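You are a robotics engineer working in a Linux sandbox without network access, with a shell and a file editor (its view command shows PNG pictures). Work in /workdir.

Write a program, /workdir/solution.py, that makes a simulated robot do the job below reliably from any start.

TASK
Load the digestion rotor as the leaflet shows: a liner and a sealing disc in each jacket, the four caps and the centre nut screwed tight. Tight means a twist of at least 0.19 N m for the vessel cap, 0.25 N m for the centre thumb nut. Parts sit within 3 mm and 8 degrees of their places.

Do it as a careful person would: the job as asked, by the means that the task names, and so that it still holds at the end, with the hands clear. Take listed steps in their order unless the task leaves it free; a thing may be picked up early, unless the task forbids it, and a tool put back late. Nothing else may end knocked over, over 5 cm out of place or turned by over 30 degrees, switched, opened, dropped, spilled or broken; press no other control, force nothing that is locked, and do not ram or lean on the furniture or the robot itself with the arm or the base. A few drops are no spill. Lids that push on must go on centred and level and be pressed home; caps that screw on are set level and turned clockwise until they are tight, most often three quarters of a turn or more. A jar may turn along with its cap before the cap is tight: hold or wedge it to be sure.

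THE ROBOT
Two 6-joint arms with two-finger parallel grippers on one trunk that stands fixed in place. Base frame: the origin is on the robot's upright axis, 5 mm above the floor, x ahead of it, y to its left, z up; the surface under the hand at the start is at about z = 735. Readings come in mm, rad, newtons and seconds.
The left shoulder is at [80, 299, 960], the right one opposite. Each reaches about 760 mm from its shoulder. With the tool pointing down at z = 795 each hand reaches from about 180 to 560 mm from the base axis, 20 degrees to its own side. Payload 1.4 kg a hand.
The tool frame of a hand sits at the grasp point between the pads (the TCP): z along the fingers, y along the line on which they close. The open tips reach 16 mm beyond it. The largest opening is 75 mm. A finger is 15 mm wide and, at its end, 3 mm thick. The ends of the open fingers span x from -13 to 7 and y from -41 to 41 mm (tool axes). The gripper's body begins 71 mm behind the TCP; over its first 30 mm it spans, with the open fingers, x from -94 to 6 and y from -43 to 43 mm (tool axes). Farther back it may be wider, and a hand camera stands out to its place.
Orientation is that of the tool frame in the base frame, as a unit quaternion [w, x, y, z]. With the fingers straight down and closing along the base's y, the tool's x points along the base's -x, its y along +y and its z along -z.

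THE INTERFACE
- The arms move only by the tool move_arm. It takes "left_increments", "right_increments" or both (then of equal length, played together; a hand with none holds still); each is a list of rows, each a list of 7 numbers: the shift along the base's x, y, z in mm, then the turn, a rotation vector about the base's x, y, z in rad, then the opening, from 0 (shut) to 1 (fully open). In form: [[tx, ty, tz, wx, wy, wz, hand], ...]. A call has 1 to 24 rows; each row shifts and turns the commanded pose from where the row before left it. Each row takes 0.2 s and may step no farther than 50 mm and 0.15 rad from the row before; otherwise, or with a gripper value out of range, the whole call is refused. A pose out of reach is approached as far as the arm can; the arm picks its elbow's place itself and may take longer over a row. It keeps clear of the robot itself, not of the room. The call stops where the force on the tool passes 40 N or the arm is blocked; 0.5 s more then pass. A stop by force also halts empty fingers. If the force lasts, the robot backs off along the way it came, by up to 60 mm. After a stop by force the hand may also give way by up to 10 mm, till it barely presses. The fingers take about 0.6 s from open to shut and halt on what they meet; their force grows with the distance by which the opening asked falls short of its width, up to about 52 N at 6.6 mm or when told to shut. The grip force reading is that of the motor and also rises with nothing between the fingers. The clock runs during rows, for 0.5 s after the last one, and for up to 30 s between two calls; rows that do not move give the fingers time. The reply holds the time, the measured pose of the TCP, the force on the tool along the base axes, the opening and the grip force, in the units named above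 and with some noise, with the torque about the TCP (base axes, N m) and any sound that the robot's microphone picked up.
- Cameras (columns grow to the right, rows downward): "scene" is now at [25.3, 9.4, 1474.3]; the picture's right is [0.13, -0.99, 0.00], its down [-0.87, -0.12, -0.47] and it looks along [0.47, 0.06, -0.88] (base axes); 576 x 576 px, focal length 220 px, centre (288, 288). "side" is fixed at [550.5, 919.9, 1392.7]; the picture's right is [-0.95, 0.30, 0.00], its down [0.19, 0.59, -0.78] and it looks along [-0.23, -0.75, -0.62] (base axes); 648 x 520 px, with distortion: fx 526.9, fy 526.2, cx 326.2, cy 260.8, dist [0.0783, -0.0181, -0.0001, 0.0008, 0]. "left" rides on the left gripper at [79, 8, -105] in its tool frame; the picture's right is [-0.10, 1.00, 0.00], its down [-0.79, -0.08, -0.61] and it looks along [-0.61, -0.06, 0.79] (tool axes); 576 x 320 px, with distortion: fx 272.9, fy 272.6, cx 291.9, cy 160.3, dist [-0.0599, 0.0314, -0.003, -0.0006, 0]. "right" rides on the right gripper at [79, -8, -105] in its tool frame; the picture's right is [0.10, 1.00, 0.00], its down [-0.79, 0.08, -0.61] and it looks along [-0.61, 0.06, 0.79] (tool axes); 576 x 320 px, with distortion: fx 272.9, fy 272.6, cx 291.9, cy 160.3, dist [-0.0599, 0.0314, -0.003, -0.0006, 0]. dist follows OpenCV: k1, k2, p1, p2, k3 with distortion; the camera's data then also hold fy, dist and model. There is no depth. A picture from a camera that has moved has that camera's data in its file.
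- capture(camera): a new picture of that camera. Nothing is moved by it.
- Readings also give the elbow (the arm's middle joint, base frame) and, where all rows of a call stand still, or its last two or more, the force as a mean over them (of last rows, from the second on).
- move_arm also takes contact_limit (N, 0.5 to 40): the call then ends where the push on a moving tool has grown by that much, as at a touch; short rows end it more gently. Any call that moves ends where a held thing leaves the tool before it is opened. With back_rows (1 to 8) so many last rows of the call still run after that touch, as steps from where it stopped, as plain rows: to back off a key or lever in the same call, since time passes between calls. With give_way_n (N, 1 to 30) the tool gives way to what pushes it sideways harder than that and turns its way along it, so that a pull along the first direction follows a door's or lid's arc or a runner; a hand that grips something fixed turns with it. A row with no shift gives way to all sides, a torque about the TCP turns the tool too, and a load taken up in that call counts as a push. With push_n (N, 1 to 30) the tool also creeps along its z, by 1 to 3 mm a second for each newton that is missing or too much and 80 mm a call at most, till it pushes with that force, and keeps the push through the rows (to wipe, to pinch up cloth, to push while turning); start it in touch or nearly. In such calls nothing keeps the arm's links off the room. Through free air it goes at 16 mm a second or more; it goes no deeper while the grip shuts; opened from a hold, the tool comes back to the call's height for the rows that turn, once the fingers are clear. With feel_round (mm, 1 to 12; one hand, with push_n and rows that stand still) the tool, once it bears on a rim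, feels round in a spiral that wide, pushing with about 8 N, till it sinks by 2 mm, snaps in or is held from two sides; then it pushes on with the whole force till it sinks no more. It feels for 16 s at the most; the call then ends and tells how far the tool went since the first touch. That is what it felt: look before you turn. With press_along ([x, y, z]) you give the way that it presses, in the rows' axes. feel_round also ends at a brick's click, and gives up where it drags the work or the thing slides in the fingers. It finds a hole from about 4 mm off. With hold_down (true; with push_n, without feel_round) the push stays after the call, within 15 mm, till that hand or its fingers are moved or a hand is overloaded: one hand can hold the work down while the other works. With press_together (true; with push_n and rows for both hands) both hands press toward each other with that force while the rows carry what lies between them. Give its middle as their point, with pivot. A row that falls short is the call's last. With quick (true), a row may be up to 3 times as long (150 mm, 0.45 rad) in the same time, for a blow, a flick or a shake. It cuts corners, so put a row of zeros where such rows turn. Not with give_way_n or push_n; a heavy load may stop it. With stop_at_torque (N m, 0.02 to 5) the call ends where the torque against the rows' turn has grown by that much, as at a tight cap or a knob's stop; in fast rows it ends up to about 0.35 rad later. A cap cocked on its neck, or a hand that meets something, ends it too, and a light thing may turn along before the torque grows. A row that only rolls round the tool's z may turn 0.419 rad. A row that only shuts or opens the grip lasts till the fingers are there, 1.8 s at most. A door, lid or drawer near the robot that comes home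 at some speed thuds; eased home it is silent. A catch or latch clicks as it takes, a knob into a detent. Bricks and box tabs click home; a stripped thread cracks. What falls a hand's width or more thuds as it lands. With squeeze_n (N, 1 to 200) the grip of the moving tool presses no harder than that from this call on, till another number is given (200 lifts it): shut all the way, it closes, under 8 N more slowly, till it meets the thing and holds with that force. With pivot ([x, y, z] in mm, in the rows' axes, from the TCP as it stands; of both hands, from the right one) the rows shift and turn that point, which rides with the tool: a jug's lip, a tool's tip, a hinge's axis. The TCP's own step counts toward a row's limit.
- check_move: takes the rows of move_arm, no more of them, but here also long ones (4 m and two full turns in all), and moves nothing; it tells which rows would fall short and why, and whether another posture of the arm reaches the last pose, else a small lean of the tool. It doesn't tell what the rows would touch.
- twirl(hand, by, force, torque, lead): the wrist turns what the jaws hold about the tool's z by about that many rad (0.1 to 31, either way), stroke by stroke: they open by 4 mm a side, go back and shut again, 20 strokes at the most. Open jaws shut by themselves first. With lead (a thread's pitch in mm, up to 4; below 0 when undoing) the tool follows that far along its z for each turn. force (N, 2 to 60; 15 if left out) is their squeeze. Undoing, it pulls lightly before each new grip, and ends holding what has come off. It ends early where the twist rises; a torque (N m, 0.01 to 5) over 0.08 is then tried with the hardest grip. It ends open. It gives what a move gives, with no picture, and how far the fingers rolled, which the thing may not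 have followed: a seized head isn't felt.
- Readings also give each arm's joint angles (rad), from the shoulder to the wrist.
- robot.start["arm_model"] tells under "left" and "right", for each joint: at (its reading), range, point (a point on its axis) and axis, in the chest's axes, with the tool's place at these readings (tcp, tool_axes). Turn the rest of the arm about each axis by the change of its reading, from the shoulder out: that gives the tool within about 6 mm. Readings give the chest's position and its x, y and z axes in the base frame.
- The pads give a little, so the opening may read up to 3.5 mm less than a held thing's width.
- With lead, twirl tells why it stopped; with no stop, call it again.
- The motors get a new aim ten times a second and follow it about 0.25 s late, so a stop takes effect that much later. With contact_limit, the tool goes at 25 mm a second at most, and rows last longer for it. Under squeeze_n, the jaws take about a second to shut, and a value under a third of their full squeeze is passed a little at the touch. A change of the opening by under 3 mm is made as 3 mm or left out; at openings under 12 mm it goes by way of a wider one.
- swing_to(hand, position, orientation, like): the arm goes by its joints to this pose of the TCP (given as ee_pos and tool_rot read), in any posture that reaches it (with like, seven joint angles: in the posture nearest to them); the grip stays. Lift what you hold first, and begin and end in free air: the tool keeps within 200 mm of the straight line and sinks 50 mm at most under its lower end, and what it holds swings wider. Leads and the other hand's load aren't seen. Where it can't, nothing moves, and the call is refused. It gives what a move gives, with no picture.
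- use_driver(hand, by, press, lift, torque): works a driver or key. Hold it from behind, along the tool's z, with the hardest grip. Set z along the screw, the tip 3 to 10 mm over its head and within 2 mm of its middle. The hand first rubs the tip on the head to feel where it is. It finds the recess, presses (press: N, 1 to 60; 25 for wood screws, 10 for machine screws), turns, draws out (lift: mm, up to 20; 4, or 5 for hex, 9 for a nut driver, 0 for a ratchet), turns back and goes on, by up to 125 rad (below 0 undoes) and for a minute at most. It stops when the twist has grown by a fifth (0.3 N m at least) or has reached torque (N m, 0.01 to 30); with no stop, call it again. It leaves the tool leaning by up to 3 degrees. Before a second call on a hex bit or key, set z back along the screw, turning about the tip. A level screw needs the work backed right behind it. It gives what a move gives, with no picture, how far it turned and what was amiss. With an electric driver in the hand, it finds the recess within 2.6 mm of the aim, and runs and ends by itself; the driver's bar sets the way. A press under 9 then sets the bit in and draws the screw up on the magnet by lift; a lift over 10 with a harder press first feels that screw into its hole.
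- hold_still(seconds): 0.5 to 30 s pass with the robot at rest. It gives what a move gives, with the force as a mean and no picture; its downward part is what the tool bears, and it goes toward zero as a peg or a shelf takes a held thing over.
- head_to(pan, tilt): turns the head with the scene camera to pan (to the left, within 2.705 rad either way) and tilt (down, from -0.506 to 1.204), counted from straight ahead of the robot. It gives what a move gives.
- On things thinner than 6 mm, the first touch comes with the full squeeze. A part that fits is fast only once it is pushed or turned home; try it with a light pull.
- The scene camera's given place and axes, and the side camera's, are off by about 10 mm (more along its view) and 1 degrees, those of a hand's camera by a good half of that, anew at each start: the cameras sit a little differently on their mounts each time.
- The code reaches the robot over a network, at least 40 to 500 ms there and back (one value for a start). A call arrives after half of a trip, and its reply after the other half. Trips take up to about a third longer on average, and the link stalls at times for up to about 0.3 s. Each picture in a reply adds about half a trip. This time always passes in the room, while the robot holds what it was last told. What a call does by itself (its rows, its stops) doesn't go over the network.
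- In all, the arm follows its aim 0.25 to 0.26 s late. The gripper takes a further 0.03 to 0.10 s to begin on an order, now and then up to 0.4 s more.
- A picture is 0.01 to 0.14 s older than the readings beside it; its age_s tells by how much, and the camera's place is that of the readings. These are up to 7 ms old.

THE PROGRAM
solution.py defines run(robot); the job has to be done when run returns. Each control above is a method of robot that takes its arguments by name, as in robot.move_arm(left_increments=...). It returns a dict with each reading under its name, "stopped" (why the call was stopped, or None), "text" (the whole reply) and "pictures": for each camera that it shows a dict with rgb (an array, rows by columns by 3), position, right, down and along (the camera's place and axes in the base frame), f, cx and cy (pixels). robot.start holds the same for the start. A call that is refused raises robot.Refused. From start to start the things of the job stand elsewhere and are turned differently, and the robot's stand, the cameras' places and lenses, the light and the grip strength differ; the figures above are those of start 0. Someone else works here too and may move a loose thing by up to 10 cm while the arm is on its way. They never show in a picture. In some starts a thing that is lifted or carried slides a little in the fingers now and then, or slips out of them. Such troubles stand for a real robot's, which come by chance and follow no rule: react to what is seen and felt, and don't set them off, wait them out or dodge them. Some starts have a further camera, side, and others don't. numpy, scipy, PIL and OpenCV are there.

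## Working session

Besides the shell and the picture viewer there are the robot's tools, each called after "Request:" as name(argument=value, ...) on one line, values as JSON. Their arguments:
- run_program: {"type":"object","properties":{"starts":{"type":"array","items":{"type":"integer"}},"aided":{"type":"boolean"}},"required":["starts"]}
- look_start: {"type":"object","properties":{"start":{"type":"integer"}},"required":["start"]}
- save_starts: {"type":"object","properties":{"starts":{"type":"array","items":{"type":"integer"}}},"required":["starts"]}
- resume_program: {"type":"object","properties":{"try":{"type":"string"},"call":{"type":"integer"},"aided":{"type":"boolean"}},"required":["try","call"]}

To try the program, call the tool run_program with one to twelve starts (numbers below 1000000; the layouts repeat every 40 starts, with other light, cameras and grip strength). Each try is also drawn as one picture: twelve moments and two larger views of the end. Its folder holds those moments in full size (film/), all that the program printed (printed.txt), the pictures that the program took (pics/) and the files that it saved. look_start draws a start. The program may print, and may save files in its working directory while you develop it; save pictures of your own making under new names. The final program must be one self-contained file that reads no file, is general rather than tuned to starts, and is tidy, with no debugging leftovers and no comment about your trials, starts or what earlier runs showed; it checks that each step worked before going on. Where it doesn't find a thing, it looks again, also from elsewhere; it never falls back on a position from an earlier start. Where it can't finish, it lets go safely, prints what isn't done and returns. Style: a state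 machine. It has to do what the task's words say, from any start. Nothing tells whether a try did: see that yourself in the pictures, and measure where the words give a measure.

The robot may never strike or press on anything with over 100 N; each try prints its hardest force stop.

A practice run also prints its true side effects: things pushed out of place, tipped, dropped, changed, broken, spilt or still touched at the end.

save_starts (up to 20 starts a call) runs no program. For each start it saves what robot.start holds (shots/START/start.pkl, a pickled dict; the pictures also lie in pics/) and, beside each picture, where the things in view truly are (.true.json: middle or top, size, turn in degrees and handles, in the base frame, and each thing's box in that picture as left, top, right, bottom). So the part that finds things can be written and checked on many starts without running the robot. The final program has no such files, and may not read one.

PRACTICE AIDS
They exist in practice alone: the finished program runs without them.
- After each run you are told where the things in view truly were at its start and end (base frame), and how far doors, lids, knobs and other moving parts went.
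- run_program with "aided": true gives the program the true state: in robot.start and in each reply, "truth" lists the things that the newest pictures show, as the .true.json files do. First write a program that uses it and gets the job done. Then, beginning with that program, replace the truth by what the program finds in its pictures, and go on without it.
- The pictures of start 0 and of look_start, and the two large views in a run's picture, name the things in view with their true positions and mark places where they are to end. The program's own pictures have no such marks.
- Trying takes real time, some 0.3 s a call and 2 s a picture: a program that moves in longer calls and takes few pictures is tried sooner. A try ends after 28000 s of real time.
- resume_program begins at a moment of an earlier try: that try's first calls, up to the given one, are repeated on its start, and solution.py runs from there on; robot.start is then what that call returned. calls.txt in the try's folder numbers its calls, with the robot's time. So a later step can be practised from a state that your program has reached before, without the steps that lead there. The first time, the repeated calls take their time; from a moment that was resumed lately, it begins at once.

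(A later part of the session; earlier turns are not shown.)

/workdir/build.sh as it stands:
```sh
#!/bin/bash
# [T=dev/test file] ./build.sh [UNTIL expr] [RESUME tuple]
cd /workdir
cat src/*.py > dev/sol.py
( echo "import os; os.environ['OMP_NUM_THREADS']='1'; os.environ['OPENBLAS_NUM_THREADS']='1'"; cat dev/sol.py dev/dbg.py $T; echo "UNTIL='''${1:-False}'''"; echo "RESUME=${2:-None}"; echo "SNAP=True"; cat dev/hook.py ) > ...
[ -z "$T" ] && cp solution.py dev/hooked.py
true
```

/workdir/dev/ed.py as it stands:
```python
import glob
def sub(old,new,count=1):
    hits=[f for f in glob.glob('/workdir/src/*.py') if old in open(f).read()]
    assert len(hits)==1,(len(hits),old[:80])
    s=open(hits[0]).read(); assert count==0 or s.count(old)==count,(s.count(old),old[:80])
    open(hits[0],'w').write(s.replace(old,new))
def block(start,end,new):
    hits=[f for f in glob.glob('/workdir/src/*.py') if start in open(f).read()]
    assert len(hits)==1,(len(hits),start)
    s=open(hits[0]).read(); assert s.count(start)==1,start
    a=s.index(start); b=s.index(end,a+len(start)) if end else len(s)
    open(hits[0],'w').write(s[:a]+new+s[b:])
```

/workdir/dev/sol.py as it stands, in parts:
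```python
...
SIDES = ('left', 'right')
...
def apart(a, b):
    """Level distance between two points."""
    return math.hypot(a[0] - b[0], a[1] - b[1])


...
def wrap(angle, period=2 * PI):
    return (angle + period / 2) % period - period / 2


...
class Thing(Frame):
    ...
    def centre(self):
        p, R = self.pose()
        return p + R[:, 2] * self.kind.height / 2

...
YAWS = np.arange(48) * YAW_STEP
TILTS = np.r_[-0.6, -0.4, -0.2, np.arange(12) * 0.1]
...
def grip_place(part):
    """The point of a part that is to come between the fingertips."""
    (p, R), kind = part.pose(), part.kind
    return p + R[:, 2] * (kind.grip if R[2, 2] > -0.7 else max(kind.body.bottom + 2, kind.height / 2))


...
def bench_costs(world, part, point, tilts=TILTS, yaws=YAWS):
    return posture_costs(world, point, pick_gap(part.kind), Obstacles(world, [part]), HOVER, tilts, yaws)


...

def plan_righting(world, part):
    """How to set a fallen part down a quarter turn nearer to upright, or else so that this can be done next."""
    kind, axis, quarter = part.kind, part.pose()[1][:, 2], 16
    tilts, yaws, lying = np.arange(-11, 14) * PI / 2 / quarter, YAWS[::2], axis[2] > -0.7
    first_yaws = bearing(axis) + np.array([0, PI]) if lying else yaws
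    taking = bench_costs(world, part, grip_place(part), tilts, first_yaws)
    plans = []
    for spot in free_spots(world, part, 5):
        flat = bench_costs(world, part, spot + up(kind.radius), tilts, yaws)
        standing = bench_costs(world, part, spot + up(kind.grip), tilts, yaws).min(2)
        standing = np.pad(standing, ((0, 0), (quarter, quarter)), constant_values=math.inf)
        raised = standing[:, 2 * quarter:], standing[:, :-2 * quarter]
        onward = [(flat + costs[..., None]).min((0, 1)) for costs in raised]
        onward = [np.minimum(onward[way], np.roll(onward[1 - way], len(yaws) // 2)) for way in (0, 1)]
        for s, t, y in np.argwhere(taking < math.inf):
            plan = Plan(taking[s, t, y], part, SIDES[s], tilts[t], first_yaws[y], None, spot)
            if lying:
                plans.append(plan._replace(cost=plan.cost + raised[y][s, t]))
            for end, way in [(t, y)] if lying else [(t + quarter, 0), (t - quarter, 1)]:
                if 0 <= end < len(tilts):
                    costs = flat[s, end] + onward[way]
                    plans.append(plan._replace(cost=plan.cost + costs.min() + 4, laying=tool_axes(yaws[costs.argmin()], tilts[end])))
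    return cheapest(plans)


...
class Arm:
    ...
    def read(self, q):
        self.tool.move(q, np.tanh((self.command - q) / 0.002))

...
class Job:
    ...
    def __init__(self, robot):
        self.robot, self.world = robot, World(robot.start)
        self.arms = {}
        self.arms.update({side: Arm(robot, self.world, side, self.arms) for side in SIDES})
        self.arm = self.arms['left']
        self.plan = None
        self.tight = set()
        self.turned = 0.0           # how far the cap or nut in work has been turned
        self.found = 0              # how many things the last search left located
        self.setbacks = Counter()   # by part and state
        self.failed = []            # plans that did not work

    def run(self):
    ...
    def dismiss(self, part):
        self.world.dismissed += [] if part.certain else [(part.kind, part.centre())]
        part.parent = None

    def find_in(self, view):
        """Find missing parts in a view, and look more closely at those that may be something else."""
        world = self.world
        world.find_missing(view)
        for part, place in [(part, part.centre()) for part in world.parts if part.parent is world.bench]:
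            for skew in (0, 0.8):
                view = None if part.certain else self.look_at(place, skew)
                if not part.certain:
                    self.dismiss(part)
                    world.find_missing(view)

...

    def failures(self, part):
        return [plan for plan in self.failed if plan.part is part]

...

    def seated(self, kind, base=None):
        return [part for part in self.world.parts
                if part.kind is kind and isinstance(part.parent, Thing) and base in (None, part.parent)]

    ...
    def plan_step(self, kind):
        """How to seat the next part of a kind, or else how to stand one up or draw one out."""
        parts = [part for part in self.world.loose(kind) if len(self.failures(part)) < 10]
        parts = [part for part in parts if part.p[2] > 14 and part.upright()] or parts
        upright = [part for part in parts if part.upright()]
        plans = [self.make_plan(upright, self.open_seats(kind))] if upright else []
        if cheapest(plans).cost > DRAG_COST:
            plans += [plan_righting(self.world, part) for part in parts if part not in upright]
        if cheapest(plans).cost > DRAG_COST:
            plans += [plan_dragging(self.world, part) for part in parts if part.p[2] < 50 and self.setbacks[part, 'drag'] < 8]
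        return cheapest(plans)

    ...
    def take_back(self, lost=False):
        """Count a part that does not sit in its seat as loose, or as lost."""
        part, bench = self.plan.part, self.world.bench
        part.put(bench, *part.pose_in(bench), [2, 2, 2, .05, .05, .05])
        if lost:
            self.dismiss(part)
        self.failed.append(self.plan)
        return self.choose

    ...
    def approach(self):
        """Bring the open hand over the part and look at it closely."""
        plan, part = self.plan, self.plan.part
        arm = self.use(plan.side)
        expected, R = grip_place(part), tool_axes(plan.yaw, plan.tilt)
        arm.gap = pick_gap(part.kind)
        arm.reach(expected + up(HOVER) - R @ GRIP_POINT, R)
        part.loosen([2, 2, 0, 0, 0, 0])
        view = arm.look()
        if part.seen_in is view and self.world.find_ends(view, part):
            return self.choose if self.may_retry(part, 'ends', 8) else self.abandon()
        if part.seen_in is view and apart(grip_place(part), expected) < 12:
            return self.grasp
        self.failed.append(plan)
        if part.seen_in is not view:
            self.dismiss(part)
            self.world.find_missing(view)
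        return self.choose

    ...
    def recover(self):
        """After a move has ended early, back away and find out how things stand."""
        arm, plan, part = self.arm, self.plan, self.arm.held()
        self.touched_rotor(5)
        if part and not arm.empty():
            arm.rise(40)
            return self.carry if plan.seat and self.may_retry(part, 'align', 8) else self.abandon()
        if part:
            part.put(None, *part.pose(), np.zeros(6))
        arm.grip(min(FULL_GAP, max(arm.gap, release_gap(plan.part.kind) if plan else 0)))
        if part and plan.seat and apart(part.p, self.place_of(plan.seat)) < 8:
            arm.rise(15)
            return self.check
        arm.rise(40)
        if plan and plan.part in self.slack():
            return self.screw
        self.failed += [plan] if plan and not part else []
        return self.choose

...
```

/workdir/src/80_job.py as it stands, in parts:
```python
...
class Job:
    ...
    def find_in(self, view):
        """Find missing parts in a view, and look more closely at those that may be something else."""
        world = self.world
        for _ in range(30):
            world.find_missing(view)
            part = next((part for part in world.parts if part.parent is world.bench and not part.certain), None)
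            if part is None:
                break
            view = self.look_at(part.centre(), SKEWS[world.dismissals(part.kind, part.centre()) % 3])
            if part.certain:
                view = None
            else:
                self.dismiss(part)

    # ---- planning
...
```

```bash
cd /workdir/dev && cat hook.py sm.py lg.sh
```

```text
# ================= development hooks (not part of the final program)
import sys, os, time, pickle, traceback, types
np.set_printoptions(precision=1, suppress=True, linewidth=220)
_G = types.SimpleNamespace(**globals())
class Spy:
    def __init__(s, r, n=0): s.r, s.start, s.Refused, s.n, s.t, s.truth, s.job = r, r.start, r.Refused, n, 0, None, None
    def __getattr__(s, name):
        def call(**kw):
            s.n += 1; d = getattr(s.r, name)(**kw); s.t = d.get('time_s', s.t)
            if name == 'capture': s.truth = d.get('truth')
            else:
                k = 'left' if 'left_increments' in kw else 'right'; rows = kw.get(k + '_increments', [])
                a = s.job.arms[k]; q = read_angles(k, d)
                with open('moves.pkl', 'ab') as f: pickle.dump((s.n, s.t, k, kw, {x: d[x] for x in d if x.startswith(k) or x == 'stopped'}, a.aim, q), f)
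                print('     #%d %s %s n%d t%.0f' % (s.n, name[:4], k[0], len(rows), s.t), 'p', np.array(d[k + '_ee_pos']), 'e', forward(q)[0] - forward(a.aim)[0], np.rint((q - a.aim) * 1e3).astype(int), 'F', np.rint(d[k + '_force']).astype(int), 'Tz', d[k + '_wrist_torque'][2], 'gap', d[k + '_finger_gap'], *['%s=%s' % i for i in kw.items() if 'incr' not in i[0]])
                for ln in d['text'].split('\n'):
                    if not ln.startswith(('time_s', 'left_', 'right_', 'chest', 'head', 'left joints', 'right joints')): print('   |', ln[:260])
            return d
        return call
def _short(t): return t.kind.name.split()[-1][0]
_fails = []
def _hook(spy):
    conf, fm = World.confirm, World.find_missing
    def confirm(W, v, t):
        r = conf(W, v, t)
        if r is False: _fails.append(t)
        return r
    def find_missing(W, v):
        if v is None: return
        before = W.located(); t0 = time.process_time(); fm(W, v)
        print('      found', *['%s%s s%.2f lean%.0f' % (t.kind.name, t.p.round(), t.support, np.degrees(lean(t.R))) for t in W.located() if t not in before], 'missing', [k.name for k in W.missing()], 'cpu%.1f' % (time.process_time() - t0))
        cv2.imwrite('v%04d.jpg' % spy.n, overlay(_G, W, v, 1.5)[..., ::-1])
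    World.confirm, World.find_missing = confirm, find_missing
    fs, ff, fh = World.find_seated, World.find_flats, World.find_held
    def find_seated(W, v, t, base, foot, R):
        r = fs(W, v, t, base, foot, R); print('      SEATED', t.kind.name.split()[-1], r, *(t.p - foot).round(1), 'lean %.1f' % np.degrees(lean(t.R)), 'sup %.2f' % t.support)
        cv2.imwrite('v%04d.jpg' % spy.n, overlay(_G, W, v, 1.5)[..., ::-1]); return r
    def find_flats(W, v, t):
        ff(W, v, t); c = [u for u in spy.truth or [] if u['name'] == 'pressure jacket' and norm(u['centre'] - t.centre()) < 30]
        print('      FLATS', t.flats_known, '%.2f' % v.mm_per_pixel(t.centre()), *['%.1f' % wrap(u['yaw'] - np.degrees(bearing(t.pose()[1][:, 0])), 60) for u in c])
    def find_held(W, v, t):
        r = fh(W, v, t); print('      FINDHELD', r, t.support); return r
    World.find_seated, World.find_flats, World.find_held = find_seated, find_flats, find_held
    tn, fe = Job.turn, World.find_ends
    def turn(j, target):
        r = tn(j, target); print('turned %.2f of %.2f' % (j.turned, target), r); return r
    def find_ends(W, v, t):
        r = fe(W, v, t)
        if r: print('      FLIPPED')
        return r
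    Job.turn, World.find_ends = turn, find_ends
    obs = World.observe
    def observe(W, name, picture, *a, **k):
        t0 = time.process_time()
        if SNAP: _save(spy, 'o%04d' % spy.n, (name, picture, a, k, spy.truth))
        before = W.located(); _fails.clear(); v = obs(W, name, picture, *a, **k)
        print('   #%d look %s cpu%.1f' % (spy.n, name, time.process_time() - t0), 'bench %.1f' % W.bench.p[2], 'rotor', W.rotor.p[:2], '%.3f' % bearing(W.rotor.R[:, 0]),
              *['%s%d' % (_short(t), 100 * t.support) for t in W.located() if t.seen_in is v], *['!%s%s' % (_short(t), t.p[:2].round()) for t in _fails], *['GONE %s' % _short(t) for t in before if not t.parent])
        for t in W.parts:
            if isinstance(t.parent, Tool): print('      held', t.p + t.R[:, 2] * t.kind.grip - GRIP_POINT, 'lean %.1f' % np.degrees(lean(t.pose()[1])), 'sup %.2f' % t.support)
        part = spy.job.plan and spy.job.plan.part
        if spy.truth and part and part.parent:
            c = [t for t in spy.truth if NAMES.get(t['name']) == part.kind.name and norm(t['centre'] - part.centre()) < 30]
            if c: print('      truth', c[0]['centre'], c[0]['centre'] - part.centre(), 'yaw', c[0]['yaw'], '%.1f' % wrap(c[0]['yaw'] - np.degrees(bearing(part.pose()[1][:, 0])), 60), 'tilt', c[0]['tilt'])
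            seat = spy.job.plan.seat
            if c and seat and isinstance(part.parent, Tool):
                ref = [u['centre'] - b.centre() for b in spy.job.seated(JACKET) for u in spy.truth if u['name'] == 'pressure jacket' and norm(u['centre'] - b.centre()) < 25 and seat.base in (b, W.rotor)]
                if ref: print('      REL', part.kind.name.split()[-1], *((c[0]['centre'] - part.centre() - np.mean(ref, 0)) @ rz(spy.job.plan.yaw)).round(1), '%.1f' % spy.job.plan.tilt)
        cv2.imwrite('v%04d.jpg' % spy.n, overlay(_G, W, v, 1.5)[..., ::-1])
        return v
    World.observe = observe
def _save(spy, name, extra):
    class P(pickle.Pickler):
        def persistent_id(s, o):
            if o is spy: return 'robot'
            if isinstance(o, View): return 'view'
            if isinstance(o, Clutter):
                if not hasattr(o, 'saved'): o.saved = True; np.save('clutter.npy', o.field.astype(np.int16))
                return 'clutter'
            if isinstance(o, Kind): return 'kind:' + o.name
            if isinstance(o, type) and globals().get(o.__name__) is o and o.__module__ == __name__: return 'class:' + o.__name__
    with open('snaps.pkl', 'ab') as f:
        import io; b = io.BytesIO(); j = spy.job
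        pass
        P(b).dump((j, extra)); pickle.dump((name, b.getvalue()), f)
def _load(folder, name, spy):
    import io
    class U(pickle.Unpickler):
        def persistent_load(s, k):
            if k == 'robot': return spy
            if k == 'view': return 'old view'
            if k == 'clutter':
                c = Clutter.__new__(Clutter); c.field = np.load(folder + '/clutter.npy').astype(float); return c
            if k.startswith('kind:'): return next(x for x in LEAFLET_ORDER + (ROTOR,) if x.name == k[5:])
            return globals()[k[6:]]
    with open(folder + '/snaps.pkl', 'rb') as f:
        while True:
            n, b = pickle.load(f)
            if n == name: break
    j, extra = U(io.BytesIO(b)).load()
    if j.world.clutter: j.world.clutter.bench = j.world.bench
    return j, extra
class _Quit(BaseException): pass
def run(robot):
    out = sys.stdout; sys.stdout = open('out.txt', 'w', buffering=1); T0 = time.time()
    spy = Spy(robot); _hook(spy); first = None
    if RESUME:
        spy.n = RESUME[1]; job, first = _load('/workdir/runs/' + RESUME[0], 's%04d' % RESUME[1], spy)
        fresh = Job.__new__(Job)
    else: job = Job(spy)
    spy.job = job; depth = [0]; counts = {}
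    def wrap_state(name):
        f = getattr(Job, name)
        def g(self):
            p = self.plan; counts[name] = counts.get(name, 0) + 1
            print('== #%d t%.0f w%.0f' % (spy.n, spy.t, time.time() - T0), name, *(() if not p or name == 'choose' else (p.part.kind.name, self.world.parts.index(p.part), p.part.pose()[0], p.side, 'cost %.1f tilt %.2f yaw %.2f' % (p.cost, p.tilt, wrap(p.yaw)), p.spot if p.spot is not None else '')))
            _save(spy, 's%04d' % spy.n, name)
            if eval(UNTIL): raise _Quit
            return f(self)
        g.__name__ = name; setattr(Job, name, g)
    names = list(Job.__dict__); 
    for name in names[names.index('survey'):]:
        if callable(Job.__dict__[name]) and Job.__dict__[name].__code__.co_argcount == 1 : wrap_state(name)
    if first: Job.survey = getattr(Job, RESUME[2] if len(RESUME) > 2 else first)
    try: job.run()
    except _Quit: print('quit')
    except Exception: traceback.print_exc(file=sys.stdout); print(traceback.format_exc()[-400:], file=out)
    print('t%.0f w%.0f n%d' % (spy.t, time.time() - T0, spy.n), [len(job.seated(k)) for k in LEAFLET_ORDER], len(job.tight), *['%s%d' % (k[:6], v) for k, v in counts.items()], file=out)
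    print('bias', [a.bias for a in job.arms.values()], 'errors', *[t.errors * 1e3 for t in job.world.tools.values()], sep='\n')
    sys.stdout = out
import sys,re,glob
for f in sorted(glob.glob('/workdir/runs/%s/out.txt'%sys.argv[1])):
    out=[]; last=None
    for l in open(f):
        w=l.split()
        if l.startswith('=='):
            s=w[4]; k=w[6] if len(w)>6 and w[5] in('sealing','centre') else w[5] if len(w)>5 else ''
            if s=='approach': out.append(' %s%s:'%(k[0].upper(),w[1][1:]))
            else: out.append({'grasp':'g','carry':'c','align':'a','insert':'i','release':'r','screw':'S','choose':'','check':'','survey':'','report':'','inspect':'','set_down':'[down]','search':' SEARCH'+w[1][1:],'recover':'[REC%s]'%w[1][1:]}.get(s,' '+s))
        elif l.startswith('turned'): last=w
        elif l.startswith(('A move','Not done','Traceback')): out.append(' <%s>'%l.strip()[:90].replace('A move did not go through: ',''))
        elif w[:1]==['FLIPPED']: out.append('(FLIP)')
        elif w[:1]==['FINDHELD']: out.append('(H%s)'%w[1][0])
        elif w[:1]==['SEATED']:
            if last: out.append('(%s)'%last[1]); last=None
            if w[2]!='True' or abs(float(w[5]))>1.7 or float(w[7])>4: out.append('(%s z%s l%s)'%(w[2][0],w[5],w[7]))
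    s=''.join(out)
    if len(sys.argv)<3: s=re.sub(r' ([A-Z])\d+:gcair(?= )',r' \1',s)
    s=re.sub(r'stopped in row (\d+) \(\w+ hand\): the held thing left the tool[^>]*',r'DROP\1',s)
    print(f.split('/')[-2],s)
#!/bin/bash
# lg.sh run from to [grep -v pattern]
awk -v a=$2 -v b=$3 '{ if (match($0,/#[0-9]+/)) n=substr($0,RSTART+1,RLENGTH-1)+0; if (n>=a && n<=b) print }' /workdir/runs/$1/out.txt | grep -Ev "${4:-^$}" | tr -s ' ' | sed -e 's/\[ /[/g; s/ cpu[0-9.]*//; s/ bench [0-9.]*//' | cut -c1-${W:-190}
```

```bash
cd /workdir/dev && cat > e71.py <<'EOF'
from ed import *
sub('''            if part.certain:
                view = None
            else:
                self.dismiss(part)
''','''            if not part.certain:
                self.dismiss(part)
''')
sub('''        self.failed = []            # plans that did not work
''','''        self.failed = []            # plans that did not work, and where the part was then
''')
block('''    def failures(self, part):''','''    def seated(self''','''    def note_failure(self):
        self.failed.append((self.plan, self.plan.part.centre()))

    def failures(self, part, within=math.inf):
        return [plan for plan, place in self.failed if plan.part is part and apart(place, part.centre()) < within]

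    def taking_costs(self, part):
        costs = bench_costs(self.world, part, grip_place(part)) + 3 * len(self.failures(part, 20))
        for plan in self.failures(part):
            likeness = np.exp(-(wrap(YAWS - plan.yaw) / 0.5) ** 2 - ((TILTS[:, None] - plan.tilt) / 0.3) ** 2)
            costs[SIDES.index(plan.side)] += 3 * likeness
        return costs

''')
sub('''            plans += [plan_righting(self.world, part) for part in parts if part not in upright]
''','''            plans += [plan_righting(self.world, part, 7 * len(self.failures(part, 20))) for part in parts if part not in upright]
''')
sub('''def plan_righting(world, part):''','''def plan_righting(world, part, handicap):''')
sub('''    taking = bench_costs(world, part, grip_place(part), tilts, first_yaws)
''','''    taking = bench_costs(world, part, grip_place(part), tilts, first_yaws) + handicap
''')
sub('''        self.failed.append(self.plan)
''','''        self.note_failure()
''',2)
sub('''        self.failed.append(plan)
''','''        self.note_failure()
''')
sub('''        self.failed += [plan] if plan and not part else []
''','''        if plan and not part:
            self.note_failure()
''')
EOF
python e71.py; cd ..; ./build.sh "spy.n>2200"; python -c "import ast;ast.parse(open('solution.py').read())"; grep -n "plan_righting" dev/*.py | grep -v "^dev/e\|sol.py\|hooked"; cat dev/h1.py
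```

```text
from rp import *
import time
for run in sorted(sum((glob.glob('/workdir/runs/'+a) for a in sys.argv[1:]),[])):
    for n,j,e in snaps(run.split('/')[-1],'o'):
        if e[0]=='scene': break
    W=j.world; W.spots=workspace(2.7); W.given_up=[]; v=W.observe(e[0],e[1]); W.find_bench(v); t0=time.time(); W.find_missing(v)
    tr=[u for u in e[4] or [] if u['name'] in NAMES]
    bad=[(t.kind.name[:3],*t.centre()[:2].round(),round(t.support,2),t.certain) for t in W.parts if t.parent and t.kind in (JACKET,LINER,DISC,SHIELD) and not any(NAMES[u['name']]==t.kind.name and apart(u['centre'],t.centre())<25 for u in tr)]
    print(run[-8:],'%.1fs'%(time.time()-t0),'missing',[k.name for k in W.missing()],'uncertain',[t.kind.name[:3] for t in W.parts if t.parent and not t.certain],'false',bad)
```

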